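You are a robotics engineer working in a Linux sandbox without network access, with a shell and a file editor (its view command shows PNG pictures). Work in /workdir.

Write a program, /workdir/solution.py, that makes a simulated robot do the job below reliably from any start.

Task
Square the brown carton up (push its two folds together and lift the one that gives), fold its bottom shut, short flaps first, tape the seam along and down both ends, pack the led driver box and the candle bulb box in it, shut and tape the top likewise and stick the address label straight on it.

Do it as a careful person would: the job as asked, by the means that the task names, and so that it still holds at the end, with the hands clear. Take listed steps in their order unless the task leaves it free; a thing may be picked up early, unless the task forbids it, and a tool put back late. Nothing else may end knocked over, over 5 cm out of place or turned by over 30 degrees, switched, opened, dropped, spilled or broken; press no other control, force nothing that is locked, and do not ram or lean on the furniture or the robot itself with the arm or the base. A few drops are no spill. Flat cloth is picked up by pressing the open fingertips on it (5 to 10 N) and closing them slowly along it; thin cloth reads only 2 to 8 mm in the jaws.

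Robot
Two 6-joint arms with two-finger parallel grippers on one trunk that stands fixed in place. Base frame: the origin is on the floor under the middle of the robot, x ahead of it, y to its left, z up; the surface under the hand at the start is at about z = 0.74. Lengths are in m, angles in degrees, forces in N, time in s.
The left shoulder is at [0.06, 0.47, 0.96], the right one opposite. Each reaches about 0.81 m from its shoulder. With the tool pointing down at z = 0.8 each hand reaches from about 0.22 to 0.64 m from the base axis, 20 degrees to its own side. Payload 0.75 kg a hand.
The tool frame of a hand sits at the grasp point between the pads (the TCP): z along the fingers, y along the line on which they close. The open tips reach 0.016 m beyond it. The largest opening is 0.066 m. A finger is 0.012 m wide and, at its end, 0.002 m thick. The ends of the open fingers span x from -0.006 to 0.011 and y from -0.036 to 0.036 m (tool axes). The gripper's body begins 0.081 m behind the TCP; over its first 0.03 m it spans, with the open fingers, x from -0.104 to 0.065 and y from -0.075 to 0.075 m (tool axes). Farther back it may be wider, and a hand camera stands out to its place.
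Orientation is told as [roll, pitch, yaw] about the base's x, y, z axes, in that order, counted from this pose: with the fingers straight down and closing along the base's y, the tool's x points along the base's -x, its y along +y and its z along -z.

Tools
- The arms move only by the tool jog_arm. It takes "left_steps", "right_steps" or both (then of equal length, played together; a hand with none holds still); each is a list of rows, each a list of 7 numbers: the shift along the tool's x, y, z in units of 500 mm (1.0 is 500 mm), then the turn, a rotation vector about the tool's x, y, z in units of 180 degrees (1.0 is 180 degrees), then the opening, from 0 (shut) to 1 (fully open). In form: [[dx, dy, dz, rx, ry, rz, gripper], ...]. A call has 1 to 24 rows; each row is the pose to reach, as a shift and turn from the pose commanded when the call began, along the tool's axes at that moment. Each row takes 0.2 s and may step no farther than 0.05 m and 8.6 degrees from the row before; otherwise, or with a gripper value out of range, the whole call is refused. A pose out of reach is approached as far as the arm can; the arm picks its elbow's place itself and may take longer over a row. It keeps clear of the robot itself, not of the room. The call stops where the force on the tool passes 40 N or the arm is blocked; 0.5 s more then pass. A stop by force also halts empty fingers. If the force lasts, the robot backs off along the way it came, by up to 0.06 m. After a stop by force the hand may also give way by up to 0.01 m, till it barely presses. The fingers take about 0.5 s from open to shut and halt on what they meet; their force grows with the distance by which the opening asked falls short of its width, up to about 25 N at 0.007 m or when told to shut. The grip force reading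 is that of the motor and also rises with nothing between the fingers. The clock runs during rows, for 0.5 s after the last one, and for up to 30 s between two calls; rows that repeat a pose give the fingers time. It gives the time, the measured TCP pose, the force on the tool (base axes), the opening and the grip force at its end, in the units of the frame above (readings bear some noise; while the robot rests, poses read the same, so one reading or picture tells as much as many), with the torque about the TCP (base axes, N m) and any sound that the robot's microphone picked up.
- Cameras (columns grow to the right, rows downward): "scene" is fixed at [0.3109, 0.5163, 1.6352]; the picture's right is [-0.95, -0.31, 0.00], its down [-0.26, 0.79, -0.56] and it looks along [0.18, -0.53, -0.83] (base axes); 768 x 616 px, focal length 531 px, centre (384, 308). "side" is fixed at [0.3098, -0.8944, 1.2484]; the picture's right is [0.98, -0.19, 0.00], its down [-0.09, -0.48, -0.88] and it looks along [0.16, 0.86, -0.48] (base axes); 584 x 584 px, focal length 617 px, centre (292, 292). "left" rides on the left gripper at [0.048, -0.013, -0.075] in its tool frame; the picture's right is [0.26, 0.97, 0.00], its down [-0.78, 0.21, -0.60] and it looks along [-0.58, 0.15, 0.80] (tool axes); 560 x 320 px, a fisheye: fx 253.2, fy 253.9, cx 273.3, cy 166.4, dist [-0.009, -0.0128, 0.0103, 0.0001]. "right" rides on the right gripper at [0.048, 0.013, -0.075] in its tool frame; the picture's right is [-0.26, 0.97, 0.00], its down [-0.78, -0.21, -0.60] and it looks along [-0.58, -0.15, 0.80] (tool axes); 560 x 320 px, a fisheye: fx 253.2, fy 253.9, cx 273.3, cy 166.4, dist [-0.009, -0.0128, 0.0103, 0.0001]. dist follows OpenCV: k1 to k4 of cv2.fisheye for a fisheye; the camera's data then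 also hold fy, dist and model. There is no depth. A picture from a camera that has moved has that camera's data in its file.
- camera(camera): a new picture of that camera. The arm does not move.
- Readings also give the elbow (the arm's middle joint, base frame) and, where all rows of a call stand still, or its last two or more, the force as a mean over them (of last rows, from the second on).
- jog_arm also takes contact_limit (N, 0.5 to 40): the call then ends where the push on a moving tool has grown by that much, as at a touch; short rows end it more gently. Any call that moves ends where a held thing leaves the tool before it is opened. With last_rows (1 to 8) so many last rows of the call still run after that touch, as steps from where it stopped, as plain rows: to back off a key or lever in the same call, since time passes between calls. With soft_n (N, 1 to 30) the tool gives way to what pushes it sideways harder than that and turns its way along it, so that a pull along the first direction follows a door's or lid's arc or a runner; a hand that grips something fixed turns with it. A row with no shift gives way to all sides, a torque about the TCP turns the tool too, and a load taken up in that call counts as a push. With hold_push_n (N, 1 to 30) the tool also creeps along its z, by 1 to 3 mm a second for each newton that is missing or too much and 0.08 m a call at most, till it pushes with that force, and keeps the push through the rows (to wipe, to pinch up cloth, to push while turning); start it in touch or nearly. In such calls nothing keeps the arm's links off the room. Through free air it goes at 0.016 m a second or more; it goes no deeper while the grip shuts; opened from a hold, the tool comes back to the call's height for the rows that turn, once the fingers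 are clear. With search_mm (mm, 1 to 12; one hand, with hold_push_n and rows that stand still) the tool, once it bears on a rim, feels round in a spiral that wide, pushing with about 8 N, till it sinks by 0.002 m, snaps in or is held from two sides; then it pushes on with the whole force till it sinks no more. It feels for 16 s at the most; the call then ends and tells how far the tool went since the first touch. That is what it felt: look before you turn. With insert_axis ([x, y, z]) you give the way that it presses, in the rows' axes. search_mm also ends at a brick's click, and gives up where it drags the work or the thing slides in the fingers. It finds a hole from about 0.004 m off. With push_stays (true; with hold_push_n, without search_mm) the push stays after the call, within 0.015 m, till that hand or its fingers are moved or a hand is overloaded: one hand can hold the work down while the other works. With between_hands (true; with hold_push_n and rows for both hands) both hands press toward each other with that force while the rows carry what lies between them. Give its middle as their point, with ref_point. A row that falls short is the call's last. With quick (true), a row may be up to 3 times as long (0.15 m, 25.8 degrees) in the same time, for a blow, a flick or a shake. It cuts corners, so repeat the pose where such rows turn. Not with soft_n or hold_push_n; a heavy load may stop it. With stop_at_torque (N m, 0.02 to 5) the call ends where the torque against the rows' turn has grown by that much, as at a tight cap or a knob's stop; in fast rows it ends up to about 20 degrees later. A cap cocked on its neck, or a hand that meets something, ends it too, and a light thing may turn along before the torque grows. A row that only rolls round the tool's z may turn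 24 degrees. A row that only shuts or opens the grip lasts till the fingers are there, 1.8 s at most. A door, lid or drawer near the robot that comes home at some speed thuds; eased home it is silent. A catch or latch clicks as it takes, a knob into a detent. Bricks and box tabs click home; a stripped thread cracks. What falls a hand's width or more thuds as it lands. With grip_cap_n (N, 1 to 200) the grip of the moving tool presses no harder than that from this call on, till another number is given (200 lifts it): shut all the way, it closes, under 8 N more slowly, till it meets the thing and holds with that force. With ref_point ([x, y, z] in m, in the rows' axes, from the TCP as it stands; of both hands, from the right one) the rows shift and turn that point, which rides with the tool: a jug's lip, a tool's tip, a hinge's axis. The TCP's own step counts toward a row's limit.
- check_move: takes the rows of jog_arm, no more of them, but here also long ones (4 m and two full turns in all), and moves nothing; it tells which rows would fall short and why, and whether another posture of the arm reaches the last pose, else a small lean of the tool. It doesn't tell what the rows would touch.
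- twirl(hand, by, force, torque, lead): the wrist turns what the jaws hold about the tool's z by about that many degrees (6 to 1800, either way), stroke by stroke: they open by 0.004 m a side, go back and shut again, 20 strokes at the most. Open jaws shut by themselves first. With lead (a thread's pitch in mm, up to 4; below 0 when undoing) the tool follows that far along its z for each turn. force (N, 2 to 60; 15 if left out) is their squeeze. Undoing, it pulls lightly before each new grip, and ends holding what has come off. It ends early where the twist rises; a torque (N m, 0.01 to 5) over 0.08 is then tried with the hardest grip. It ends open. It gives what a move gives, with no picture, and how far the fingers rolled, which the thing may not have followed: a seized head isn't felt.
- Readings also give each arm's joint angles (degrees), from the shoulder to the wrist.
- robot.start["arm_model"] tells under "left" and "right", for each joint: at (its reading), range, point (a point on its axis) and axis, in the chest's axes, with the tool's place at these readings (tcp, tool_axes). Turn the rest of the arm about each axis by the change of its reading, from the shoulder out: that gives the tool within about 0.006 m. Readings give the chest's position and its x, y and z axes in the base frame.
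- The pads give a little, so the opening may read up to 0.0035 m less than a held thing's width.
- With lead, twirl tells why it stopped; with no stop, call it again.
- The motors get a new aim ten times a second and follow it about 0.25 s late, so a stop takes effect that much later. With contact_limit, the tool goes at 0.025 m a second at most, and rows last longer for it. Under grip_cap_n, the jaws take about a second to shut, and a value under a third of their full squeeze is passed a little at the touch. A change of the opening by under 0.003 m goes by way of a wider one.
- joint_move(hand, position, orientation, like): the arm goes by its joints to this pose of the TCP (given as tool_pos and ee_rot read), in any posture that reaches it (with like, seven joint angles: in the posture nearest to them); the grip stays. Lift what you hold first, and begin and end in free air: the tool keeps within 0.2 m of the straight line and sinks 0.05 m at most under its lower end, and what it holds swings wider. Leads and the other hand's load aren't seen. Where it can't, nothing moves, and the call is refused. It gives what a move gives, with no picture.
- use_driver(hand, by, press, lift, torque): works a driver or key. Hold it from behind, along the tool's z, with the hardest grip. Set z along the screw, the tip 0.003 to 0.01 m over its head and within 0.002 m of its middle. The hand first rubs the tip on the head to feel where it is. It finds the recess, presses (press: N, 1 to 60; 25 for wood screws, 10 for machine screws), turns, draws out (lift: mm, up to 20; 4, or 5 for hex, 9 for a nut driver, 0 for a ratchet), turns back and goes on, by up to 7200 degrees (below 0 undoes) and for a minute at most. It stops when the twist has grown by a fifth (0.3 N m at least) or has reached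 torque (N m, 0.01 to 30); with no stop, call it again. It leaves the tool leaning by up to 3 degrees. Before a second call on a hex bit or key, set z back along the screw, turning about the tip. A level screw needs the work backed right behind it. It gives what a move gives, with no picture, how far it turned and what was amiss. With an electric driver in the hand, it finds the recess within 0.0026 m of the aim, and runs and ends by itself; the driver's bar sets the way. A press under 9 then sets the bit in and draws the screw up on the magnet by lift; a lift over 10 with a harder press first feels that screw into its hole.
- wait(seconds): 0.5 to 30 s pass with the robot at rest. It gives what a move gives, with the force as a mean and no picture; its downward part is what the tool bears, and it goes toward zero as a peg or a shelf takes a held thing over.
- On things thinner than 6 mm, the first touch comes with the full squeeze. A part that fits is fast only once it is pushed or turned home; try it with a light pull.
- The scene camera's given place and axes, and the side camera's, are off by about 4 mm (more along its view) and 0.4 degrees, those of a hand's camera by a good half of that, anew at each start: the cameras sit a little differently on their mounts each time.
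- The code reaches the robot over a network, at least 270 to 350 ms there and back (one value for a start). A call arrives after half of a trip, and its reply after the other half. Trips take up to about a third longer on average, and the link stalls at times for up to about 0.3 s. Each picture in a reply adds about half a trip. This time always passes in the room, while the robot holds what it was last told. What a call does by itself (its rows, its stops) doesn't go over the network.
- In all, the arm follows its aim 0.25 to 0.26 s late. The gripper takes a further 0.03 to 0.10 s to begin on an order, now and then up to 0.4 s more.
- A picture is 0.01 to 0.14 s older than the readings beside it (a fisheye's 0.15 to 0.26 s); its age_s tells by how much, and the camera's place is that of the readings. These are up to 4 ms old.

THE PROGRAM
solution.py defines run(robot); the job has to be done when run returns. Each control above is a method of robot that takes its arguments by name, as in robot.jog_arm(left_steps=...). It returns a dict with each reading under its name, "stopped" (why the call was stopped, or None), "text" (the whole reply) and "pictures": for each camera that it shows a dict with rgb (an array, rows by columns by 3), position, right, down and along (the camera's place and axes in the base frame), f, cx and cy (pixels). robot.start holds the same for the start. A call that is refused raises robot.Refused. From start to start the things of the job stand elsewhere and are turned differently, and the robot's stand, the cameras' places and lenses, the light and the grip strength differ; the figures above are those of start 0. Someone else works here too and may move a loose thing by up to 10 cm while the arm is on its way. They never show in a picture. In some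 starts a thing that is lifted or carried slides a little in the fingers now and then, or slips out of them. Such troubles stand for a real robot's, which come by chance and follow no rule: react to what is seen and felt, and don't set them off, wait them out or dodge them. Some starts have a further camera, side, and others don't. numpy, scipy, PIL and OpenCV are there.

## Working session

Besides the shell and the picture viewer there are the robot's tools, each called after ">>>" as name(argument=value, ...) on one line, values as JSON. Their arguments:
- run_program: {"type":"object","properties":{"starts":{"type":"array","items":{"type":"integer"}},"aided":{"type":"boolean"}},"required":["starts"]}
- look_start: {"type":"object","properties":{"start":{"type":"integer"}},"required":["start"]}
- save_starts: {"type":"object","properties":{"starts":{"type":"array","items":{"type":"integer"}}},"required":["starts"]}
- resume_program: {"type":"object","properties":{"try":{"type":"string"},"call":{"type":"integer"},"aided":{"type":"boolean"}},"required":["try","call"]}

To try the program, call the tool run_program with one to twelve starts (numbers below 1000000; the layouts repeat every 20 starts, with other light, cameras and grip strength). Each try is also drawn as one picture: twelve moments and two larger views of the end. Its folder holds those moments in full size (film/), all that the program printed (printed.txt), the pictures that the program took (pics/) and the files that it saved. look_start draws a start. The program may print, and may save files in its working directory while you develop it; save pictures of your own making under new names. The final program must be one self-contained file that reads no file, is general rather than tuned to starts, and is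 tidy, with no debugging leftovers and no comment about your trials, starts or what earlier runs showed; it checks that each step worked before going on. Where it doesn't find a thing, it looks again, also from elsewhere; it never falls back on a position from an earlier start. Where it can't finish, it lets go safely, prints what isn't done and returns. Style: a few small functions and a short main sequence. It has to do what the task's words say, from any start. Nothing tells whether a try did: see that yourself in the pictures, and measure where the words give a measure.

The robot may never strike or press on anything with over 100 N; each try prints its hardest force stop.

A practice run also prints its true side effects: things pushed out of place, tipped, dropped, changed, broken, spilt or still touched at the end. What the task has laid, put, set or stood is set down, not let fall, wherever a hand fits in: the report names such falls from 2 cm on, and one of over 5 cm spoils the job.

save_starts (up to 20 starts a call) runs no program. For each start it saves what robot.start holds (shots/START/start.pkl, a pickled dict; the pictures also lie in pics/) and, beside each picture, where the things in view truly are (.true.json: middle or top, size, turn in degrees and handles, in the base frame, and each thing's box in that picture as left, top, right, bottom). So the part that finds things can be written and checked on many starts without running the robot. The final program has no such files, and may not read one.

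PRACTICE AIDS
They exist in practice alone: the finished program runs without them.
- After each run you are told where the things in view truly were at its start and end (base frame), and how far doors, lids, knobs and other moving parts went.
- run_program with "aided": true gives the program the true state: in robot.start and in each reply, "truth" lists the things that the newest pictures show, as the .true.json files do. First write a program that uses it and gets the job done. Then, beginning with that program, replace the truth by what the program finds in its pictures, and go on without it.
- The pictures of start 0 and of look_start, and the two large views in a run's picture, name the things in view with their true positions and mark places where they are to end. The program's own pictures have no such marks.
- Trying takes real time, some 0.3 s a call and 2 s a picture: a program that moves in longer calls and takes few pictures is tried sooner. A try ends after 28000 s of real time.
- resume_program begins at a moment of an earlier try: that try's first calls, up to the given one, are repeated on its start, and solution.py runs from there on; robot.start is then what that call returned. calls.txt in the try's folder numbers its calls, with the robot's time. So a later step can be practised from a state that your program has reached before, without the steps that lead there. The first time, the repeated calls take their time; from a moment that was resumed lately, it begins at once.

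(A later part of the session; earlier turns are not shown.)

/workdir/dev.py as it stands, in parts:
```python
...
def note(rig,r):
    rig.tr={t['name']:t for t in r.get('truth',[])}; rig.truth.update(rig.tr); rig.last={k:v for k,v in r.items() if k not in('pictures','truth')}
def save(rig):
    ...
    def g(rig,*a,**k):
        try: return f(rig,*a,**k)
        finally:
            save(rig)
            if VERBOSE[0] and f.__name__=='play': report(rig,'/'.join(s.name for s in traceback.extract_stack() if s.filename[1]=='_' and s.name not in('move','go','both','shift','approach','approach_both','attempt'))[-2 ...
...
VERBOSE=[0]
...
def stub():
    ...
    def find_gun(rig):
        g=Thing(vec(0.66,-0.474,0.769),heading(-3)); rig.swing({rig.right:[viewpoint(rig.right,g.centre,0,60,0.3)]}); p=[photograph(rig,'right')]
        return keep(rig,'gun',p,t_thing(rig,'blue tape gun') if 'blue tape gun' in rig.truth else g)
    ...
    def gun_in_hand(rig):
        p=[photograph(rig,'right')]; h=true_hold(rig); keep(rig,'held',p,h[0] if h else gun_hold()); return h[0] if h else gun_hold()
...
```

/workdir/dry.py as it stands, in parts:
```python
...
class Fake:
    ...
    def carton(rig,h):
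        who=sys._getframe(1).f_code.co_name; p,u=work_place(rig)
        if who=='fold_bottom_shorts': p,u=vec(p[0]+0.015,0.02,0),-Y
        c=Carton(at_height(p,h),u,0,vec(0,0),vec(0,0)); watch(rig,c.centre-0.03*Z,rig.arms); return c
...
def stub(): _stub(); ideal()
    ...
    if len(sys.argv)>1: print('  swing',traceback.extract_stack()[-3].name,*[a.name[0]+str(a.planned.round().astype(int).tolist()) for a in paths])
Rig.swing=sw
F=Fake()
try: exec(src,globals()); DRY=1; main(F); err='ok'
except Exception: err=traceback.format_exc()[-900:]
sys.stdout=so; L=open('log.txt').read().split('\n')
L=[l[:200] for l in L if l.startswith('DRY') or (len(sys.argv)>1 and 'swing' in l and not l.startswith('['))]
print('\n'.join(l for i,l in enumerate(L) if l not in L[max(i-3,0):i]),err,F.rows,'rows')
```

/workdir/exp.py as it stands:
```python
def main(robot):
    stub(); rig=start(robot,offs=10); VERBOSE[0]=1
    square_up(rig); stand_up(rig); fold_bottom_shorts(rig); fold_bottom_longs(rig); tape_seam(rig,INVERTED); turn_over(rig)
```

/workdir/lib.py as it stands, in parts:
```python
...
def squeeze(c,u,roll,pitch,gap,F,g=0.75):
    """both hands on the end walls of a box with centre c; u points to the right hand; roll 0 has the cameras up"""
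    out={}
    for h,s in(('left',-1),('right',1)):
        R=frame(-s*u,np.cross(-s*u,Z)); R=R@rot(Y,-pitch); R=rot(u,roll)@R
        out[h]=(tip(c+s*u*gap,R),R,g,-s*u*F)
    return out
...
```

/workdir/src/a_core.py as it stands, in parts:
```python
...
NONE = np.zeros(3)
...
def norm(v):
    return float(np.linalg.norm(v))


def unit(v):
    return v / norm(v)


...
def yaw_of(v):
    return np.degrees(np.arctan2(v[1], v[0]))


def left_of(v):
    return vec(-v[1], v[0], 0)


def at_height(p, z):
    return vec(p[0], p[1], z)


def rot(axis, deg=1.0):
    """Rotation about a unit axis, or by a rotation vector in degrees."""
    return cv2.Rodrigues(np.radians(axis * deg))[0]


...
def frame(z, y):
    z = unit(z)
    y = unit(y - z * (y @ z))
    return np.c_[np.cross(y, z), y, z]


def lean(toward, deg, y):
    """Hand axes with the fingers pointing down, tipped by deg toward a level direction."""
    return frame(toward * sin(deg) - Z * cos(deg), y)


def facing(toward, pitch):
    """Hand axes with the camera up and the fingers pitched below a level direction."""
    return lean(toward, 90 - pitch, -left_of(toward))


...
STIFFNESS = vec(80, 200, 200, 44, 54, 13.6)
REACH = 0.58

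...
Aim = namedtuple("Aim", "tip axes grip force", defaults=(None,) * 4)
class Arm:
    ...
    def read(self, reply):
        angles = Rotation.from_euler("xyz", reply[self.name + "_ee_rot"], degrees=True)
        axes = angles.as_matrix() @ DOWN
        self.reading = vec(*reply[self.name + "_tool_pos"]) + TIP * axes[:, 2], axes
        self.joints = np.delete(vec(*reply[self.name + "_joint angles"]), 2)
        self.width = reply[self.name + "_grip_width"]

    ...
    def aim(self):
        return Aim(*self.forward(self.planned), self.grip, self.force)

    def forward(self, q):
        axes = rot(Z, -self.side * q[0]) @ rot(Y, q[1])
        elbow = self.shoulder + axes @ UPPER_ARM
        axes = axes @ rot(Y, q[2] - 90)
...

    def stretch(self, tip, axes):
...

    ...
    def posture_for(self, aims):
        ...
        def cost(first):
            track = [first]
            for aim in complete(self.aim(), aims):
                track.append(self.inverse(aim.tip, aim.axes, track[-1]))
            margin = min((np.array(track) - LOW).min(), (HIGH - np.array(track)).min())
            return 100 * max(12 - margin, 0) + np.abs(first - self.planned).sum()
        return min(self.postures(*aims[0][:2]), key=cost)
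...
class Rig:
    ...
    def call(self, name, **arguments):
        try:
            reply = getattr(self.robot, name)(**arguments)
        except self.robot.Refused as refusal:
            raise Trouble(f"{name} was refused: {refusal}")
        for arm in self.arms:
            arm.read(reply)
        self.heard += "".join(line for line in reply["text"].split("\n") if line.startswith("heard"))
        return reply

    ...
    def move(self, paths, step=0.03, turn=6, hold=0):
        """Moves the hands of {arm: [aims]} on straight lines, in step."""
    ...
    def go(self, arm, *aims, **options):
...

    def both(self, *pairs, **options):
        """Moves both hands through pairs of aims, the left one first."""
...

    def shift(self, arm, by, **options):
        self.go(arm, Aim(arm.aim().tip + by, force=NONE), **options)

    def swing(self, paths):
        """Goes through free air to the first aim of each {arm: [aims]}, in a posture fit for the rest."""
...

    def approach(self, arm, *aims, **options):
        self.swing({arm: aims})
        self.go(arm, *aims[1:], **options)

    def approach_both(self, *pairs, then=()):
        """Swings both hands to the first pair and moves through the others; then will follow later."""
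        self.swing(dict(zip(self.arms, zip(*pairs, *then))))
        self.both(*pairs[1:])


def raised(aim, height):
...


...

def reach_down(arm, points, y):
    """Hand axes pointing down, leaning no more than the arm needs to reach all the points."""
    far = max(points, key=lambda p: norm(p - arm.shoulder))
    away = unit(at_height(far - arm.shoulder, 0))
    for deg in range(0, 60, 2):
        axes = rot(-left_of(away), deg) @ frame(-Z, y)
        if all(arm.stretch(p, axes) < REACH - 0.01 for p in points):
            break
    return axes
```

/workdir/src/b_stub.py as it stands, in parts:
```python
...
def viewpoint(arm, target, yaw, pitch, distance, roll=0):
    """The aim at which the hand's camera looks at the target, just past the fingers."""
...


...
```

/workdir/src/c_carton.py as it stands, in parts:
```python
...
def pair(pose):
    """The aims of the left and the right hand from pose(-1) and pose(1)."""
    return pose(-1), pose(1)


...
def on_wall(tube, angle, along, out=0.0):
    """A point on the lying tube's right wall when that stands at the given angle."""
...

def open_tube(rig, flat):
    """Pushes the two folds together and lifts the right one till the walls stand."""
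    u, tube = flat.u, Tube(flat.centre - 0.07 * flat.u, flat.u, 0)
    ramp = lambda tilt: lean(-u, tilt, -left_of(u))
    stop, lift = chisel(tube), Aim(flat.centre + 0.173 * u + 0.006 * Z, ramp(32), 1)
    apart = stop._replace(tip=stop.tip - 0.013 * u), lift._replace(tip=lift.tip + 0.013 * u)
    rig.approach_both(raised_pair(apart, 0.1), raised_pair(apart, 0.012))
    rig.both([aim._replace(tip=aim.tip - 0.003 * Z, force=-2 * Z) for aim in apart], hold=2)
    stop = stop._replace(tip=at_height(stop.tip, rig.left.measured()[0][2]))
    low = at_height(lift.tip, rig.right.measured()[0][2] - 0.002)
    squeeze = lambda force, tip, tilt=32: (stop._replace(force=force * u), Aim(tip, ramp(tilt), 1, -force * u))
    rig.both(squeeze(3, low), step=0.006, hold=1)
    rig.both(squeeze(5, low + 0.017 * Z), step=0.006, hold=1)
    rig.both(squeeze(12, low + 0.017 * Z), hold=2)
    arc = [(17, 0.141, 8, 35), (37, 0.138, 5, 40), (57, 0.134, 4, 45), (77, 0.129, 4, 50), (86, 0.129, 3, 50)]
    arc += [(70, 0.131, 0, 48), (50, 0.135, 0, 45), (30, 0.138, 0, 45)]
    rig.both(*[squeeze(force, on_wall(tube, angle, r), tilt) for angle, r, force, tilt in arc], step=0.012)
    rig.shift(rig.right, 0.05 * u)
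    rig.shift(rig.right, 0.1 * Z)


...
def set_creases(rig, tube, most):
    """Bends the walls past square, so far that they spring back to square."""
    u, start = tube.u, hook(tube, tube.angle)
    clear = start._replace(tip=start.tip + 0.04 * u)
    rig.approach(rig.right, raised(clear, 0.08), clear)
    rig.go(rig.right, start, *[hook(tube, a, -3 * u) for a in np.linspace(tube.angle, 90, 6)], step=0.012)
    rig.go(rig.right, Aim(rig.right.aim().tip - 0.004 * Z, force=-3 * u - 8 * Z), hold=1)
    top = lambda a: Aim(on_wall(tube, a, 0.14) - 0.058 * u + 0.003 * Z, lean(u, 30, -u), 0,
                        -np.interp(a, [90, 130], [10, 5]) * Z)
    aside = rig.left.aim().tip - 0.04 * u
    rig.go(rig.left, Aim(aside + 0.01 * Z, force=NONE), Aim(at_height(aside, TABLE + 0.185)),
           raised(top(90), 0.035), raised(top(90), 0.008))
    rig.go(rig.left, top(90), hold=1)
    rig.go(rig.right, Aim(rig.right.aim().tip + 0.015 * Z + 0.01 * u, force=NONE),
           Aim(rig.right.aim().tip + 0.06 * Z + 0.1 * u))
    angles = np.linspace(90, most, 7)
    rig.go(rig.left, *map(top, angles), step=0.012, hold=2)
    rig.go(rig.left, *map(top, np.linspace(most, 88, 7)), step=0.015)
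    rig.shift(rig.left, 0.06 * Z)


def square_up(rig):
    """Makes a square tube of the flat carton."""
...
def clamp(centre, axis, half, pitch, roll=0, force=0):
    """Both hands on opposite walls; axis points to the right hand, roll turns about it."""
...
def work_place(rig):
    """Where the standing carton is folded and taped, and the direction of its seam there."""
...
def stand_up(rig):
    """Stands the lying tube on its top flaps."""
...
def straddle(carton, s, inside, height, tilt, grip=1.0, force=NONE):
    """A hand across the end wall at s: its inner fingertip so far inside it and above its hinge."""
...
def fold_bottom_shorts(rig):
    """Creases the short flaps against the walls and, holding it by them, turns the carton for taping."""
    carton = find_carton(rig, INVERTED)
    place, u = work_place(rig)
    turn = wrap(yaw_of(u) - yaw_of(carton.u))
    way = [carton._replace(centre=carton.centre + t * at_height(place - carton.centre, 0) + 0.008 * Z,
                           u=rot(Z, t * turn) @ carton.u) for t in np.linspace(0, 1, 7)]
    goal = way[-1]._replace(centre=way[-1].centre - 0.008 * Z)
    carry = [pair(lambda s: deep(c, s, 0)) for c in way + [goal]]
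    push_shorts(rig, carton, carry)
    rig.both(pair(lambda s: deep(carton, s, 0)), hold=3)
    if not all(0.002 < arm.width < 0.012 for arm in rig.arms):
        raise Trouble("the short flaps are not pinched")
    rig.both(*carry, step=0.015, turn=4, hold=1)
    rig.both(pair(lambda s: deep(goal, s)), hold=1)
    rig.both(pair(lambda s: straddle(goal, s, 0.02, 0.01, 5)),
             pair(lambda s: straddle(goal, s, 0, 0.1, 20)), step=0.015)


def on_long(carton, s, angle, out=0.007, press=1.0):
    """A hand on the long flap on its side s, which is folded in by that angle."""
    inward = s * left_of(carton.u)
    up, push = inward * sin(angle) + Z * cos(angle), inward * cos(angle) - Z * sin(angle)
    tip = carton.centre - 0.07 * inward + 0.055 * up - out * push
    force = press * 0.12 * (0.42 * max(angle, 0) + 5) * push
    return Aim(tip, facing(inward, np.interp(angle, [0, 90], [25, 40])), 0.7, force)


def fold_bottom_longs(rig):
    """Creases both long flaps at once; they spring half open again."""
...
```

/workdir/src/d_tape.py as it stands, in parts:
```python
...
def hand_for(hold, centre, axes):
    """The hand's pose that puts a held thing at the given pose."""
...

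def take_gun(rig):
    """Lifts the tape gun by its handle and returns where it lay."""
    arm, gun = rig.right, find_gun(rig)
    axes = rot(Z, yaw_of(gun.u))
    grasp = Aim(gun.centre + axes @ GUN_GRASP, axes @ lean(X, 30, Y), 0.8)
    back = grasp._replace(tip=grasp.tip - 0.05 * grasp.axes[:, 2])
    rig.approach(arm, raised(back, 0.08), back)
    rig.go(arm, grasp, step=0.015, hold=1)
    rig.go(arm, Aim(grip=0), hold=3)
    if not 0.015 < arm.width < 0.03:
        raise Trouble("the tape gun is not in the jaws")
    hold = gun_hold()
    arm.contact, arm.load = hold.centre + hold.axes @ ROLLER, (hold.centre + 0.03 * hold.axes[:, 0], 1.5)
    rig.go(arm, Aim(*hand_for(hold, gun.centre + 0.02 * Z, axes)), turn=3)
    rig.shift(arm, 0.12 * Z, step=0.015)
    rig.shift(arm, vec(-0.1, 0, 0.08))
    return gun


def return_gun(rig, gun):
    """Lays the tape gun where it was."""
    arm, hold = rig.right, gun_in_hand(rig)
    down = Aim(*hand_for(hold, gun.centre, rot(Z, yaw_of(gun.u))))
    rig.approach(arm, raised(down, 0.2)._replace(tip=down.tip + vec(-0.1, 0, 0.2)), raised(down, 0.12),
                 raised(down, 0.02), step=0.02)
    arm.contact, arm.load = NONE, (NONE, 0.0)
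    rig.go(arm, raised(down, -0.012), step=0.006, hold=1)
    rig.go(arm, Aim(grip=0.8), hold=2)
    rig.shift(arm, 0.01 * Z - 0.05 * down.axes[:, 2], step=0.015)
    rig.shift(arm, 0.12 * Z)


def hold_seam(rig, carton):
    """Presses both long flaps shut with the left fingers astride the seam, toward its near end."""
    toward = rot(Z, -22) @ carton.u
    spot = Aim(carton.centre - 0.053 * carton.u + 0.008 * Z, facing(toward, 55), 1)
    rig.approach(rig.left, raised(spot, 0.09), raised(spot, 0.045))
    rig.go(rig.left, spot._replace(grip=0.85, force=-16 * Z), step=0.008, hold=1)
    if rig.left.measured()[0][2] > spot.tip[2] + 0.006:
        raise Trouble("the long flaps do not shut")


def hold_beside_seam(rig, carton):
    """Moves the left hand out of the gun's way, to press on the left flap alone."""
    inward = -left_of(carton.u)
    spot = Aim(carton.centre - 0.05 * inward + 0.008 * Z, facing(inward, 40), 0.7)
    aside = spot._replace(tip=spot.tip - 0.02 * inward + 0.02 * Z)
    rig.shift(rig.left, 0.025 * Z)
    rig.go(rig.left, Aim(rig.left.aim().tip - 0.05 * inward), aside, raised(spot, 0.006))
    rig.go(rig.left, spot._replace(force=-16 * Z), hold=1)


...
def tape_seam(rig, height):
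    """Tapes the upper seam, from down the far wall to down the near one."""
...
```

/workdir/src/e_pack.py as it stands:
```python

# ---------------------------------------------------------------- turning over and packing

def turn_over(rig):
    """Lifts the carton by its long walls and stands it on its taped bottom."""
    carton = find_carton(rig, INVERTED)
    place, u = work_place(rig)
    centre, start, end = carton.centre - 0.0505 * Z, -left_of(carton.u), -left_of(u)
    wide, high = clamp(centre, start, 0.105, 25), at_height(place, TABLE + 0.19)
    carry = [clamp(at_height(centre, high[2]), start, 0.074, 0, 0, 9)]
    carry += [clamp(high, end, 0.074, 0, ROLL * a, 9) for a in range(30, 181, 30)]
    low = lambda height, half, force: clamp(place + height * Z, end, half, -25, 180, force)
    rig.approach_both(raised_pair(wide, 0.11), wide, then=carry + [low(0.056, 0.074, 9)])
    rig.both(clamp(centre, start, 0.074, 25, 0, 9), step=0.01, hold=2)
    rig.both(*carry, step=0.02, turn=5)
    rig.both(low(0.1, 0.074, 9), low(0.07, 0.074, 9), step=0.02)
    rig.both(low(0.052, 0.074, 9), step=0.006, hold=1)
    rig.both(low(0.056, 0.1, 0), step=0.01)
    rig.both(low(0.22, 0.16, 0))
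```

```bash
cd /workdir && python3 - <<'E'
import re
def sub(f,a,b,n=1):
    s=open(f).read(); assert a in s,(f,a); open(f,'w').write(s.replace(a,b) if n==0 else s.replace(a,b,n))
open('ed.py','w').write('''def sub(f,a,b):
    f=[x for x in __import__('glob').glob('/workdir/src/*.py') if x.split('/')[-1].startswith(f)][0] if not f.endswith('.py') else f
    s=open(f).read(); assert s.count(a)==1,(f,s.count(a),a); open(f,'w').write(s.replace(a,b))
''')
from ed import sub
sub('a',"return 100 * max(12 - margin, 0) + np.abs(first - self.planned).sum()","return 100 * max(12 - margin, 0) + 0.3 * np.abs(first - self.planned).sum() + 100 * (first[4] < -10)")
sub('a',"""    def approach(self, arm, *aims, **options):
        self.swing({arm: aims})""","""    def approach(self, arm, *aims, then=(), **options):
        \"\"\"Swings to the first aim and moves through the others; then will follow later.\"\"\"
        self.swing({arm: (*aims, *then)})""")
sub('a','''        """Swings both hands to the first pair and moves through the others; then will follow later."""\n''','')
E
python3 dry.py v
```

```text
  swing open_tube l[18, 14, 126, 64, 45, -32] r[35, 17, 114, 45, 38, -89]
  swing tube r[49, 4, 120, 88, 22, 78]
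  swing set_creases r[27, 15, 122, 86, 51, -38]
DRY: hands near 0.035 set_creases
DRY: hands near 0.025 set_creases
  swing tube l[7, -16, 142, 73, 55, 66] r[49, 4, 120, 88, 22, 78]
  swing stand_up l[9, 5, 127, 67, 61, 58] r[41, 19, 104, 74, 40, 77]
  swing carton l[29, -18, 128, 64, 43, 94] r[36, -14, 124, 64, 36, 98]
  swing push_shorts l[34, -3, 104, 19, 60, 26] r[39, 1, 99, 17, 59, 32] Traceback (most recent call last):
  File "/workdir/dry.py", line 68, in <module>
    try: exec(src,globals()); DRY=1; main(F); err='ok'
                                     ~~~~^^^
  File "<string>", line 3, in main
  File "c_carton.py", line 215, in fold_bottom_shorts
  File "a_core.py", line 282, in both
  File "a_core.py", line 271, in move
  File "a_core.py", line 163, in inverse
  File "a_core.py", line 153, in postures
prog.Trouble: the right hand cannot reach there
 586 rows
```

```bash
cd /workdir && python3 - <<'E'
from ed import sub
s=open('src/a_core.py').read(); i=s.index('def reach_down')
open('src/a_core.py','w').write(s[:i]+'''def within_reach(arm, aim):
    """The aim, with the fingers tipped outward as far as the arm needs to reach it."""
    away = unit(at_height(aim.tip - arm.shoulder, 0))
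    for deg in range(0, 60, 2):
        axes = rot(-left_of(away), deg) @ aim.axes
        if arm.stretch(aim.tip, axes) < REACH:
            break
    return aim._replace(axes=axes)


def reach_down(arm, points, y):
    """Hand axes that point as nearly down as the arm can at all the points."""
    far = max(points, key=lambda p: norm(p - arm.shoulder))
    return within_reach(arm, Aim(far, frame(-Z, y))).axes
''')
sub('a','''    def shift(self, arm, by, **options):
        self.go(arm, Aim(arm.aim().tip + by, force=NONE), **options)
''','''    def shift(self, arms, by, **options):
        """Moves a hand, or several, by a vector and takes their push off."""
        arms = [arms] if isinstance(arms, Arm) else arms
        self.move({arm: [within_reach(arm, Aim(arm.aim().tip + by, arm.aim().axes, force=NONE))]
                   for arm in arms}, **options)
''')
sub('a','REACH = 0.58','REACH = 0.575')
sub('c','''    rig.both(pair(lambda s: straddle(goal, s, 0.02, 0.01, 5)),
             pair(lambda s: straddle(goal, s, 0, 0.1, 20)), step=0.015)''','''    rig.both(pair(lambda s: straddle(goal, s, 0.025, 0.01, 0)), step=0.015)
    rig.shift(rig.arms, 0.085 * Z)''')
sub('c','lean(u, 30, -u), 0,','lean(u, 38, -u), 0,')
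E
python3 dry.py v | tail -n +4
```

```text
  swing tube l[7, -16, 142, 73, 55, 66] r[49, 4, 120, 88, 22, 78]
  swing stand_up l[9, 5, 127, 67, 61, 58] r[41, 19, 104, 74, 40, 77]
  swing carton l[29, -18, 128, 64, 43, 94] r[36, -14, 124, 64, 36, 98]
  swing push_shorts l[34, -3, 104, 19, 60, 26] r[39, 1, 99, 17, 59, 32]
  swing carton l[37, -17, 127, 63, 35, 100] r[32, -20, 130, 64, 41, 96]
  swing fold_bottom_longs l[28, 30, 74, 65, 86, 77] r[55, -13, 133, 132, 7, 45]
  swing hold_seam l[65, 9, 93, -11, 44, -162]
  swing take_gun r[-1, 5, 122, 5, 6, 174]
  swing take_gun r[-2, 20, 101, -1, 29, 2] Traceback (most recent call last):
  File "/workdir/dry.py", line 68, in <module>
    try: exec(src,globals()); DRY=1; main(F); err='ok'
                                     ~~~~^^^
  File "<string>", line 3, in main
  File "d_tape.py", line 124, in tape_seam
  File "d_tape.py", line 46, in take_gun
  File "a_core.py", line 287, in shift
  File "a_core.py", line 273, in move
prog.Trouble: the right arm cannot take that pose
 920 rows
```

```bash
cd /workdir && python3 - <<'E'
from ed import sub
sub('c',"facing(inward, np.interp(angle, [0, 90], [25, 40])), 0.7, force)","facing(inward, np.interp(angle, [0, 90], [25, 40] if s < 0 else [48, 52])), 0.7, force)")
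sub('d',"rot(Z, -22) @ carton.u","rot(Z, -14) @ carton.u")
sub('d','''    rig.go(arm, Aim(*hand_for(hold, gun.centre + 0.02 * Z, axes)), turn=3)
    rig.shift(arm, 0.12 * Z, step=0.015)
    rig.shift(arm, vec(-0.1, 0, 0.08))
''','''    rig.go(arm, Aim(grasp.tip + 0.07 * Z), Aim(grasp.tip + vec(-0.02, 0, 0.16)), step=0.015)
    rig.shift(arm, vec(-0.1, 0, 0.1))
''')
sub('d','''    arm, hold = rig.right, gun_in_hand(rig)
    down = Aim(*hand_for(hold, gun.centre, rot(Z, yaw_of(gun.u))))
    rig.approach(arm, raised(down, 0.2)._replace(tip=down.tip + vec(-0.1, 0, 0.2)), raised(down, 0.12),
                 raised(down, 0.02), step=0.02)
    arm.contact, arm.load = NONE, (NONE, 0.0)
    rig.go(arm, raised(down, -0.012), step=0.006, hold=1)
''','''    arm, down = rig.right, gun_grasp(gun)._replace(grip=0)
    rig.approach(arm, down._replace(tip=down.tip + vec(-0.12, 0, 0.26)), Aim(down.tip + vec(-0.02, 0, 0.16)),
                 raised(down, 0.07), step=0.02)
    arm.contact, arm.load = NONE, (NONE, 0.0)
    rig.go(arm, raised(down, 0.002), step=0.008, hold=1)
''')
sub('d','''def take_gun(rig):''','''def gun_grasp(gun):
    axes = rot(Z, yaw_of(gun.u))
    return Aim(gun.centre + axes @ GUN_GRASP, axes @ lean(X, 30, Y), 0.8)


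def take_gun(rig):''')
sub('d','''    axes = rot(Z, yaw_of(gun.u))
    grasp = Aim(gun.centre + axes @ GUN_GRASP, axes @ lean(X, 30, Y), 0.8)
''','''    grasp = gun_grasp(gun)
''')
sub('dev.py','viewpoint(rig.right,g.centre,0,60,0.3)','viewpoint(rig.right,g.centre,0,62,0.3,180)')
sub('dry.py','Rig.swing=sw','''Rig.swing=sw
_pl=Rig.play
def pl(rig,tracks):
    names=[f.name for f in traceback.extract_stack() if f.filename[1]=='_']
    if 'swing' not in names:
        for a,t in tracks.items():
            Q=np.array([a.planned]+[x[0] for x in t]); m=min((Q-LOW).min(),(HIGH-Q).min()); st=max(a.stretch(*a.forward(q)) for q in Q)
            if abs(Q[:,4]).min()<10 or m<8 or st>0.585: print('DRY:',[n for n in names if n not in('move','go','both','g')][-2:],a.name,'q4 %.0f margin %.0f stretch %.3f'%(abs(Q[:,4]).min(),m,st),Q[0].round().astype(int).tolist(),Q[-1].round().astype(int).tolist())
    _pl(rig,tracks)
Rig.play=pl''')
E
python3 dry.py v | tail -n +8
```

```text
  swing carton l[37, -17, 127, 63, 35, 100] r[32, -20, 130, 64, 41, 96]
  swing fold_bottom_longs l[28, 30, 74, 65, 86, 77] r[55, -9, 114, 6, 33, 172]
DRY: ['fold_bottom_longs', 'approach_both'] right q4 21 margin 3 stretch 0.377 [55, -9, 114, 6, 33, 172] [55, -5, 122, 8, 21, 169]
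DRY: ['fold_bottom_longs'] right q4 21 margin 3 stretch 0.412 [55, -5, 122, 8, 21, 169] [57, 14, 105, 6, 23, 172]
DRY: ['fold_bottom_longs'] right q4 23 margin 3 stretch 0.412 [57, 14, 105, 6, 23, 172] [55, -9, 114, 6, 33, 172]
  swing carton l[37, -17, 127, 63, 35, 100] r[32, -20, 130, 64, 41, 96]
  swing hold_seam l[67, 10, 92, -18, 47, -148]
  swing take_gun r[0, 26, 71, 0, 73, 0]
  swing take_gun r[-2, 20, 101, -1, 29, 2]
  swing stick_far_end r[55, 7, 74, 161, -53, -11] Traceback (most recent call last):
  File "/workdir/dry.py", line 77, in <module>
    try: exec(src,globals()); DRY=1; main(F); err='ok'
                                     ~~~~^^^
  File "<string>", line 3, in main
  File "d_tape.py", line 133, in tape_seam
  File "d_tape.py", line 81, in hold_beside_seam
  File "a_core.py", line 278, in go
  File "a_core.py", line 273, in move
prog.Trouble: the left arm cannot take that pose
 992 rows
```

```bash
cd /workdir && python3 - <<'E'
from ed import sub
sub('c',"    return Aim(tip, facing(inward, np.interp(angle, [0, 90], [25, 40] if s < 0 else [48, 52])), 0.7, force)","""    axes = facing(inward, np.interp(angle, [0, 90], [25, 40])) if s < 0 else lean(inward, 40, left_of(inward))
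    return Aim(tip, axes, 0.7, force)""")
sub('d',"facing(inward, 40), 0.7)","lean(inward, 52, left_of(inward)), 0.7)")
sub('d',"""    aside = spot._replace(tip=spot.tip - 0.02 * inward + 0.02 * Z)
    rig.shift(rig.left, 0.025 * Z)
    rig.go(rig.left, Aim(rig.left.aim().tip - 0.05 * inward), aside, raised(spot, 0.006))
""","""    aside = spot._replace(tip=spot.tip - 0.06 * inward + 0.03 * Z)
    rig.shift(rig.left, 0.025 * Z)
    rig.go(rig.left, Aim(rig.left.aim().tip - 0.1 * inward), aside, raised(spot, 0.015), raised(spot, 0.004))
""")
open('src/e_pack.py','w').write('''

# ---------------------------------------------------------------- turning over and packing

def turn_over(rig):
    """Lifts the carton by its long walls and stands it on its taped bottom."""
    carton = find_carton(rig, INVERTED)
    place, u = work_place(rig)
    centre, start, end = carton.centre - 0.0505 * Z, -left_of(carton.u), -left_of(u)
    first = lambda height, half, pitch, force: clamp(centre + height * Z, start, half, pitch, ROLL * 15, force)
    last = lambda height, half, pitch, force: clamp(place + height * Z, end, half, -pitch, ROLL * 195, force)
    carry = [first(0.07, 0.074, 0, 9)]
    carry += [clamp(place + 0.19 * Z, end, 0.074, 0, ROLL * roll, 9) for roll in range(45, 196, 30)]
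    carry += [last(0.12, 0.074, 10, 9), last(0.07, 0.074, 22, 9)]
    rig.approach_both(first(0.1, 0.12, 10, 0), first(0, 0.105, 10, 0), then=carry)
    rig.both(first(0, 0.074, 10, 9), step=0.01, hold=2)
    rig.both(*carry, step=0.02, turn=5)
    rig.both(last(0.052, 0.074, 22, 9), step=0.006, hold=1)
    rig.both(last(0.056, 0.1, 22, 0), step=0.01)
    rig.both(last(0.22, 0.16, 10, 0))
''')
E
python3 dry.py v | tail -n +9
```

```text
  swing fold_bottom_longs l[28, 30, 74, 65, 86, 77] r[56, -8, 113, 5, 36, -7]
  swing hold_seam l[67, 10, 92, -18, 47, -148]
  swing take_gun r[0, 26, 71, 0, 73, 0]
  swing take_gun r[-2, 20, 101, -1, 29, 2]
  swing stick_far_end r[55, 7, 74, 161, -53, -11]
DRY: ['tape_seam', 'finish_near_end'] right q4 59 margin 18 stretch 0.590 [88, 17, 79, 135, -59, 34] [98, 33, 38, 127, -87, 14]
  swing return_gun r[-2, -6, 108, 0, 48, 1]
  swing carton l[37, -17, 127, 63, 35, 100] r[32, -20, 130, 64, 41, 96]
  swing turn_over l[23, 39, 84, 80, 88, 42] r[56, 0, 151, -2, -51, 166]
DRY: platform right [200 -155 833] turn_over
DRY: platform right [204 -147 833] turn_over
DRY: platform right [206 -124 806] turn_over
DRY: platform right [190 -158 826] turn_over ok 1513 rows
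```

```bash
cd /workdir && python3 - <<'E'
from ed import sub
sub('d',"aim(0.035, 0.08, 50, NONE), step=0.015)","aim(0.035, 0.04, 48, NONE), aim(0, 0.07, 48, NONE),\n           aim(-0.1, 0.09, 55, NONE), step=0.015)")
E
python3 dry.py | grep -v platform; cat > last.sh <<'E'
#!/bin/bash
# last.sh [from to]: lines of the newest log
R=$(ls -d runs/* | sort -V | tail -1); echo $R $(wc -l < $R/log.txt); sed -n "${1:-1},${2:-60}p" $R/log.txt | cut -c1-190
E
```

```text
(no output)
```

>>> run_program(starts=[10], aided=true)

```text
start 10: the program ran to its end; ended at 243 s after 97 calls; force stops 0; side effects: none; picture: runs/052_start10/film.png
truly, at the start (base frame, m): brown carton middle [0.378, 0.083, 0.742], turned 9.0 degrees; led driver box middle [0.314, -0.302, 0.76], turned 55.0 degrees; brown carton inside top [0.385, 0.039, 0.813], turned 9.0 degrees; candle bulb box middle [0.453, -0.313, 0.76], turned 69.0 degrees; address label middle [0.622, -0.304, 0.815], turned -84.0 degrees; brown carton left bottom flap middle [0.362, -0.003, 0.748], turned to 0.0 degrees (shut 90.0, open 0.0); brown carton left wall middle [0.348, 0.078, 0.748], turned to 2.0 degrees (shut 90.0, open 0.0); brown carton front bottom flap middle [0.392, -0.002, 0.742], turned to 0.0 degrees (shut 90.0, open 0.0); brown carton left top flap middle [0.335, 0.16, 0.748], turned to 0.0 degrees (shut 90.0, open 0.0); brown carton front top flap middle [0.364, 0.168, 0.742], turned to 0.0 degrees (shut 90.0, open 0.0); label feeder middle [0.648, -0.301, 0.777], turned -84.0 degrees; brown carton back wall middle [0.516, 0.106, 0.751], turned to 178.0 degrees (shut 90.0, open 0.0); brown carton back bottom flap middle [0.53, 0.021, 0.751], turned to 0.0 degrees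 (shut 90.0, open 0.0); brown carton back top flap middle [0.502, 0.191, 0.751], turned to 0.0 degrees (shut 90.0, open 0.0); brown carton right bottom flap middle [0.559, 0.03, 0.744], turned to -0.0 degrees (shut 90.0, open 0.0); brown carton right top flap middle [0.532, 0.192, 0.744], turned to -0.0 degrees (shut 90.0, open 0.0)
truly, at the end (base frame, m): brown carton middle [0.371, 0.291, 0.742], turned -91.0 degrees; led driver box middle [0.314, -0.302, 0.76], turned 55.0 degrees; brown carton inside top [0.327, 0.292, 0.813], turned -91.0 degrees; candle bulb box middle [0.453, -0.313, 0.76], turned 69.0 degrees; address label middle [0.622, -0.304, 0.815], turned -84.0 degrees; brown carton right wall middle [0.367, 0.121, 0.744], turned to 2.0 degrees (shut 90.0, open 0.0); brown carton back wall middle [0.368, 0.151, 0.751], turned to 178.0 degrees (shut 90.0, open 0.0); brown carton right top flap middle [0.45, 0.119, 0.744], turned to -0.1 degrees (shut 90.0, open 0.0); brown carton right bottom flap middle [0.285, 0.123, 0.744], turned to -0.0 degrees (shut 90.0, open 0.0); brown carton back top flap middle [0.454, 0.149, 0.75], turned to 0.5 degrees (shut 90.0, open 0.0); brown carton back bottom flap middle [0.282, 0.153, 0.751], turned to 0.0 degrees (shut 90.0, open 0.0); brown carton front top flap middle [0.457, 0.289, 0.742], turned to 0.1 degrees (shut 90.0, open 0.0); brown carton front bottom flap middle [0.285, 0.293, 0.742], turned to 0.1 degrees (shut 90.0, open 0.0); brown carton left wall middle [0.372, 0.321, 0.748], turned to 2.0 degrees (shut 90.0, open 0.0); brown carton left top flap middle [0.454, 0.319, 0.748], turned to 0.0 degrees (shut 90.0, open 0.0); brown carton left bottom flap middle [0.289, 0.323, 0.748], turned to 0.0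 degrees (shut 90.0, open 0.0)
truly, parts that move: brown carton left bottom flap turns from 90 (shut) to 0 (open) degrees: 0 at the start, 0 to 0 on the way, 0 at the end; brown carton left wall turns from 90 (shut) to 0 (open) degrees: 2 at the start, 2 to 2 on the way, 2 at the end; brown carton front bottom flap turns from 90 (shut) to 0 (open) degrees: 0 at the start, 0 to 0.1 on the way, 0.1 at the end; brown carton left top flap turns from 90 (shut) to 0 (open) degrees: 0 at the start, 0 to 0 on the way, 0 at the end; brown carton front top flap turns from 90 (shut) to 0 (open) degrees: 0 at the start, 0 to 0.1 on the way, 0.1 at the end; brown carton back wall turns from 90 (shut) to 0 (open) degrees: 178 at the start, 178 to 178 on the way, 178 at the end; brown carton back bottom flap turns from 90 (shut) to 0 (open) degrees: 0 at the start, 0 to 0 on the way, 0 at the end; brown carton back top flap turns from 90 (shut) to 0 (open) degrees: 0 at the start, 0 to 0.5 on the way, 0.5 at the end
```

```bash
cd /workdir && ./last.sh 1 24; ./last.sh 25 200 | tail -22
```

```text
runs/052_start10 129
[0] look flat [447 94 740] 9
[1] n_flat/drag_flat/swing L[451 93 830] e[4 -1 9] R[367 -258 996] e[-1 0 -1] c[378 83 742] y9 t0 
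[2] at/turn_flat/drag_flat L[450 90 774] e[3 -4 11]
[3] at/turn_flat/drag_flat L[437 270 754] e[1 -5 3] c[384 162 742] y16 t0 
[4] at/turn_flat/drag_flat L[440 269 828] e[4 -6 7]
[4] look flat [451 181 740] 16
[5] n_flat/drag_flat/swing L[452 174 832] e[1 -7 11]
[6] at/turn_flat/drag_flat L[452 175 772] e[0 -6 9] R[367 -259 995] e[-1 0 -1]
[7] at/turn_flat/drag_flat L[434 270 754] e[0 -6 3] R[367 -258 996] e[-1 0 0] c[371 252 742] y17 t0 
[8] at/turn_flat/drag_flat L[436 271 828] e[3 -5 7]
[8] look flat [438 272 740] 17
[9] e_flat/turn_flat/swing L[539 458 824] e[7 -3 10]
[10] p/place_flat/turn_flat L[534 458 749] e[3 -3 5]
[12] p/place_flat/turn_flat L[634 222 755] e[4 -3 11] c[379 289 742] y-46 t0 
[13] p/place_flat/turn_flat L[633 222 823] e[3 -3 9]
[13] look flat [428 239 740] -46
[14] e_flat/turn_flat/swing L[640 239 821] e[2 -1 7]
[15] p/place_flat/turn_flat L[641 237 753] e[3 -3 9]
[16] p/place_flat/turn_flat L[543 80 757] e[5 -5 13] R[367 -259 996] e[0 -1 0] c[405 307 742] y-91 t0 
[17] p/place_flat/turn_flat L[541 82 825] e[3 -3 11]
[17] look flat [404 237 740] -91
[18] e_flat/drag_flat/swing L[405 234 829] e[2 -3 8] R[367 -259 996] e[-1 0 0]
[19] p/place_flat/drag_flat L[406 234 771] e[3 -3 8]
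[20] p/place_flat/drag_flat L[364 38 755] e[-1 -2 4] c[394 306 742] y-91 t0 
[87] p/place_flat/drag_flat L[374 215 771] e[3 -6 8]
[88] p/place_flat/drag_flat L[363 36 755] e[-2 -4 4] R[367 -258 996] e[-1 0 0]
[89] p/place_flat/drag_flat L[366 33 833] e[1 -7 12]
[89] look flat [371 221 740] -91
[90] e_flat/drag_flat/swing L[373 218 828] e[2 -3 7]
[91] p/place_flat/drag_flat L[374 217 771] e[3 -4 8]
[92] p/place_flat/drag_flat L[365 37 755] e[0 -3 4]
[93] p/place_flat/drag_flat L[366 34 832] e[1 -6 11]
[93] look flat [371 221 740] -91
[94] e_flat/drag_flat/swing L[372 215 828] e[2 -6 7]
[95] p/place_flat/drag_flat L[373 215 771] e[2 -6 8]
[96] p/place_flat/drag_flat L[364 38 755] e[-1 -2 4] c[371 291 742] y-91 t0 
[97] p/place_flat/drag_flat L[366 34 834] e[1 -6 13]
Traceback (most recent call last):
  File "solution.py", line 5, in run
    exec(open('/workdir/exp.py').read(),globals()); main(robot)
                                                    ~~~~^^^^^^^
  File "<string>", line 3, in main
  File "c_carton.py", line 134, in square_up
  File "c_carton.py", line 70, in place_flat
prog.Trouble: the flat carton does not go to its place
```

```bash
cd /workdir && python3 - <<'E'
from ed import sub
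sub('a',"self.trend, self.force = np.zeros(6), NONE","self.trend, self.force, self.adrift = np.zeros(6), NONE, True")
sub('a',"if np.abs(arm.joints + arm.errors[:6] - arm.planned).max() > 2.5:","if arm.adrift or np.abs(arm.joints + arm.errors[:6] - arm.planned).max() > 3:")
sub('a',"        arm.sent = tip, axes\n","        arm.sent, arm.adrift = (tip, axes), False\n")
sub('a',"arm.sent, arm.grip = (tip, axes), grip","arm.sent, arm.grip, arm.adrift = (tip, axes), grip, arm.adrift or short")
sub('c',"points = [p + 0.011 * Z for p in (start, *goals)]","points = [p + 0.009 * Z for p in (start, *goals)]")
sub('c',"Aim(points[0] + 0.012 * Z))","Aim(points[0] + 0.015 * Z))")
E
python3 dry.py | grep -v platform
```

```text
(no output)
```

>>> run_program(starts=[10], aided=true)

```text
start 10: the program ran to its end; ended at 90 s after 40 calls; force stops 0; side effects: order left is still touched; picture: runs/053_start10/film.png
truly, at the start (base frame, m): brown carton middle [0.378, 0.083, 0.742], turned 9.0 degrees; led driver box middle [0.314, -0.302, 0.76], turned 55.0 degrees; brown carton inside top [0.385, 0.039, 0.813], turned 9.0 degrees; candle bulb box middle [0.453, -0.313, 0.76], turned 69.0 degrees; address label middle [0.622, -0.304, 0.815], turned -84.0 degrees; brown carton left bottom flap middle [0.362, -0.003, 0.748], turned to 0.0 degrees (shut 90.0, open 0.0); brown carton left wall middle [0.348, 0.078, 0.748], turned to 2.0 degrees (shut 90.0, open 0.0); brown carton front bottom flap middle [0.392, -0.002, 0.742], turned to 0.0 degrees (shut 90.0, open 0.0); brown carton left top flap middle [0.335, 0.16, 0.748], turned to 0.0 degrees (shut 90.0, open 0.0); brown carton front top flap middle [0.364, 0.168, 0.742], turned to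 0.0 degrees (shut 90.0, open 0.0); label feeder middle [0.648, -0.301, 0.777], turned -84.0 degrees; brown carton back wall middle [0.516, 0.106, 0.751], turned to 178.0 degrees (shut 90.0, open 0.0); brown carton back bottom flap middle [0.53, 0.021, 0.751], turned to 0.0 degrees (shut 90.0, open 0.0); brown carton back top flap middle [0.502, 0.191, 0.751], turned to 0.0 degrees (shut 90.0, open 0.0); brown carton right bottom flap middle [0.559, 0.03, 0.744], turned to -0.0 degrees (shut 90.0, open 0.0); brown carton right top flap middle [0.532, 0.192, 0.744], turned to -0.0 degrees (shut 90.0, open 0.0)
truly, at the end (base frame, m): brown carton middle [0.384, 0.115, 0.742], turned -93.0 degrees; led driver box middle [0.314, -0.302, 0.76], turned 55.0 degrees; brown carton inside top [0.34, 0.118, 0.814], turned -93.0 degrees; candle bulb box middle [0.453, -0.313, 0.76], turned 69.0 degrees; address label middle [0.622, -0.304, 0.815], turned -84.0 degrees; brown carton left wall middle [0.386, 0.156, 0.781], turned to 30.0 degrees (shut 90.0, open 0.0); brown carton left top flap middle [0.469, 0.151, 0.781], turned to 0.0 degrees (shut 90.0, open 0.0); brown carton left bottom flap middle [0.304, 0.16, 0.781], turned to 0.0 degrees (shut 90.0, open 0.0); brown carton front top flap middle [0.47, 0.111, 0.742], turned to 0.1 degrees (shut 90.0, open 0.0); brown carton front bottom flap middle [0.298, 0.12, 0.742], turned to 0.7 degrees (shut 90.0, open 0.0); brown carton back wall middle [0.377, -0.006, 0.816], turned to 150.0 degrees (shut 90.0, open 0.0); brown carton back bottom flap middle [0.291, -0.001, 0.816], turned to 0.0 degrees (shut 90.0, open 0.0); brown carton right wall middle [0.375, -0.046, 0.777], turned to 30.0 degrees (shut 90.0, open 0.0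); brown carton right bottom flap middle [0.293, -0.041, 0.777], turned to -0.0 degrees (shut 90.0, open 0.0); brown carton back top flap middle [0.463, -0.011, 0.815], turned to 0.4 degrees (shut 90.0, open 0.0); carton leaflet middle [0.757, 0.012, 0.873], turned -84.0 degrees
truly, parts that move: brown carton left bottom flap turns from 90 (shut) to 0 (open) degrees: 0 at the start, 0 to 0 on the way, 0 at the end; brown carton left wall turns from 90 (shut) to 0 (open) degrees: 2 at the start, 2 to 63.9 on the way, 30 at the end; brown carton front bottom flap turns from 90 (shut) to 0 (open) degrees: 0 at the start, 0 to 0.7 on the way, 0.7 at the end; brown carton left top flap turns from 90 (shut) to 0 (open) degrees: 0 at the start, 0 to 0 on the way, 0 at the end; brown carton front top flap turns from 90 (shut) to 0 (open) degrees: 0 at the start, 0 to 0.1 on the way, 0.1 at the end; brown carton back wall turns from 90 (shut) to 0 (open) degrees: 178 at the start, 116.1 to 178 on the way, 150 at the end; brown carton back bottom flap turns from 90 (shut) to 0 (open) degrees: 0 at the start, 0 to 0 on the way, 0 at the end; brown carton back top flap turns from 90 (shut) to 0 (open) degrees: 0 at the start, 0 to 0.4 on the way, 0.4 at the end
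```

```bash
cd /workdir && ./last.sh 22 70; grep -n "look flat" runs/053_start10/log.txt
```

```text
runs/053_start10 61
[18] look flat [440 246 740] -97
[19] e_flat/turn_flat/swing L[610 373 815] e[0 2 1] R[367 -259 996] e[-1 0 0]
[20] p/place_flat/turn_flat L[609 373 745] e[-1 2 1]
[21] p/place_flat/turn_flat L[582 383 747] e[-1 -2 3] c[442 315 742] y-93 t0 
[22] p/place_flat/turn_flat L[583 384 816] e[-1 -1 2]
[22] look flat [438 245 740] -93
[23] e_flat/drag_flat/swing L[438 242 819] e[0 -3 0]
[24] p/place_flat/drag_flat L[438 243 766] e[0 -3 2]
[25] p/place_flat/drag_flat L[375 46 754] e[10 6 5] c[381 118 742] y-93 t0 
[26] p/place_flat/drag_flat L[364 37 822] e[-1 -3 3] c[379 118 742] y-93 t0 
[26] look flat [375 48 740] -93
[27] are_up/open_tube/swing L[387 233 843] e[2 1 0] R[368 -136 854] e[2 2 8]
  anchor 28 right
[29] square_up/open_tube L[387 232 758] e[2 1 3] R[362 -138 758] e[-4 -1 0]
[30] square_up/open_tube L[386 234 742] e[1 2 2] R[367 -137 745] e[1 1 2]
[31] square_up/open_tube L[388 220 745] e[4 1 3] R[370 -124 746] e[4 0 3] c[382 119 742] y-93 t0 
[32] square_up/open_tube L[391 219 746] e[6 0 4] R[368 -124 763] e[1 0 3] c[383 117 747] y-93 t2 
[33] square_up/open_tube L[390 217 747] e[6 -2 5] R[366 -124 763] e[-1 1 3] c[383 116 743] y-93 t1 lw9
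[35] square_up/open_tube L[392 221 745] e[8 2 3] R[369 -104 814] e[1 -2 1] c[385 118 742] y-94 t0 lw31
[36] square_up/open_tube L[390 218 745] e[6 -1 3] R[365 -151 814] e[0 0 1] c[384 116 742] y-93 t0 lw30
[37] square_up/open_tube L[391 218 745] e[7 -1 4] R[366 -151 915] e[2 0 3]
[39] square_up/watch/swing L[391 218 745] e[6 -1 3] R[344 -39 975] e[1 0 1] c[384 115 742] y-93 t0 lw30
ion.py", line 5, in run
    exec(open('/workdir/exp.py').read(),globals()); main(robot)
                                                    ~~~~^^^^^^^
  File "<string>", line 3, in main
  File "c_carton.py", line 135, in square_up
  File "/workdir/dev.py", line 91, in <lambda>
    P.find_tube=lambda rig,arms=None: keep(rig,'tube',watch(rig,t_tube(rig).centre+0.07*Z,arms or rig.arms),t_tube(rig))
                                                      ~~~~~^^^^^^^^^^^^^^^^^^^^^^^^^^^^^^^^^^^^^^^^^^^^^^^^
  File "b_stub.py", line 22, in watch
  File "/workdir/dev.py", line 84, in photograph
    p=rig.call('camera',camera=name)['pictures'][name]; save(rig); return p
      ~~~~~~~~^^^^^^^^^^^^^^^^^^^^^^
  File "/workdir/dev.py", line 21, in call
    r=_call(rig,name,**k); rig.n+=1; note(rig,r)
  File "a_core.py", line 231, in call
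  File "a_core.py", line 120, in read
KeyError: 'left_ee_rot'

1:[0] look flat [447 94 740] 9
7:[5] look flat [439 265 740] 10
12:[10] look flat [420 265 740] -61
17:[14] look flat [419 283 740] -97
22:[18] look flat [440 246 740] -97
27:[22] look flat [438 245 740] -93
32:[26] look flat [375 48 740] -93
```

```bash
cd /workdir && python3 - <<'E'
from ed import sub
sub('a',"""        for arm in self.arms:
            arm.read(reply)""","""        for arm in self.arms:
            if arm.name + "_ee_rot" in reply:
                arm.read(reply)""")
sub('dev.py',"rig.last={k:v for k,v in r.items() if k not in('pictures','truth')}","rig.last={k:v for k,v in r.items() if k not in('pictures','truth')} if 'left_ee_rot' in r else rig.last")
sub('c',"    rig.both(*[squeeze(force, on_wall(tube, angle, r), tilt) for angle, r, force, tilt in arc], step=0.012)","    for angle, r, force, tilt in arc: rig.both(squeeze(force, on_wall(tube, angle, r), tilt), step=0.012)")
E
cat > exp.py <<'E'
def main(robot):
    stub(); rig=start(robot,'/workdir/runs/053_start10/state_26.pkl'); VERBOSE[0]=1
    square_up(rig); stand_up(rig); fold_bottom_shorts(rig); fold_bottom_longs(rig); tape_seam(rig,INVERTED); turn_over(rig)
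E
python3 dry.py | grep -v platform
```

```text
(no output)
```

>>> resume_program(try="053_start10", call=26, aided=true)

```text
start 10: the program ran to its end; ended at 247 s after 82 calls; force stops 0; side effects: order back bottom is still touched; order front bottom is still touched; picture: runs/054_start10/film.png
truly, at the start (base frame, m): brown carton middle [0.378, 0.083, 0.742], turned 9.0 degrees; led driver box middle [0.314, -0.302, 0.76], turned 55.0 degrees; brown carton inside top [0.385, 0.039, 0.813], turned 9.0 degrees; candle bulb box middle [0.453, -0.313, 0.76], turned 69.0 degrees; address label middle [0.622, -0.304, 0.815], turned -84.0 degrees; brown carton left bottom flap middle [0.362, -0.003, 0.748], turned to 0.0 degrees (shut 90.0, open 0.0); brown carton left wall middle [0.348, 0.078, 0.748], turned to 2.0 degrees (shut 90.0, open 0.0); brown carton front bottom flap middle [0.392, -0.002, 0.742], turned to 0.0 degrees (shut 90.0, open 0.0); brown carton left top flap middle [0.335, 0.16, 0.748], turned to 0.0 degrees (shut 90.0, open 0.0); brown carton front top flap middle [0.364, 0.168, 0.742], turned to 0.0 degrees (shut 90.0, open 0.0); label feeder middle [0.648, -0.301, 0.777], turned -84.0 degrees; brown carton back wall middle [0.516, 0.106, 0.751], turned to 178.0 degrees (shut 90.0, open 0.0); brown carton back bottom flap middle [0.53, 0.021, 0.751], turned to 0.0 degrees (shut 90.0, open 0.0); brown carton back top flap middle [0.502, 0.191, 0.751], turned to 0.0 degrees (shut 90.0, open 0.0); brown carton right bottom flap middle [0.559, 0.03, 0.744], turned to -0.0 degrees (shut 90.0, open 0.0); brown carton right top flap middle [0.532, 0.192, 0.744], turned to -0.0 degrees (shut 90.0, open 0.0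)
truly, at the end (base frame, m): brown carton middle [0.312, -0.081, 0.861], turned -31.0 degrees; led driver box middle [0.314, -0.302, 0.76], turned 55.0 degrees; brown carton inside top [0.349, -0.019, 0.906], turned -31.0 degrees; candle bulb box middle [0.453, -0.313, 0.76], turned 69.0 degrees; address label middle [0.622, -0.304, 0.815], turned -84.0 degrees; brown carton left bottom flap middle [0.294, 0.012, 0.9], turned to 102.8 degrees (shut 90.0, open 0.0); brown carton left wall middle [0.265, 0.032, 0.861], turned to 87.2 degrees (shut 90.0, open 0.0); brown carton front bottom flap middle [0.33, -0.05, 0.912], turned to 89.8 degrees (shut 90.0, open 0.0); brown carton back bottom flap middle [0.373, 0.008, 0.912], turned to 90.0 degrees (shut 90.0, open 0.0); brown carton back wall middle [0.392, 0.038, 0.861], turned to 92.8 degrees (shut 90.0, open 0.0); brown carton right bottom flap middle [0.41, -0.055, 0.9], turned to 102.8 degrees (shut 90.0, open 0.0); brown carton left top flap middle [0.265, 0.032, 0.779], turned to 0.0 degrees (shut 90.0, open 0.0); blue tape gun middle [0.619, -0.523, 0.769], turned 16.0 degrees; brown carton back top flap middle [0.392, 0.039, 0.775], turned to -0.6 degrees (shut 90.0, open 0.0); brown carton front top flap middle [0.313, -0.079, 0.775], turned to 2.6 degrees (shut 90.0, open 0.0); red banana plug middle [0.561, -0.611, 0.746], turned 0.0 degrees
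truly, parts that move: brown carton left bottom flap turns from 90 (shut) to 0 (open) degrees: 0 at the start, 0 to 172 on the way, 102.8 at the end; brown carton left wall turns from 90 (shut) to 0 (open) degrees: 2 at the start, 2 to 135 on the way, 87.2 at the end; brown carton front bottom flap turns from 90 (shut) to 0 (open) degrees: 0 at the start, -7.9 to 90.7 on the way, 89.8 at the end; brown carton left top flap turns from 90 (shut) to 0 (open) degrees: 0 at the start, 0 to 0 on the way, 0 at the end; brown carton front top flap turns from 90 (shut) to 0 (open) degrees: 0 at the start, -1.6 to 3 on the way, 2.6 at the end; brown carton back wall turns from 90 (shut) to 0 (open) degrees: 178 at the start, 45 to 178 on the way, 92.8 at the end; brown carton back bottom flap turns from 90 (shut) to 0 (open) degrees: 0 at the start, 0 to 90.7 on the way, 90 at the end; brown carton back top flap turns from 90 (shut) to 0 (open) degrees: 0 at the start, -0.9 to 2.7 on the way, -0.6 at the end
```

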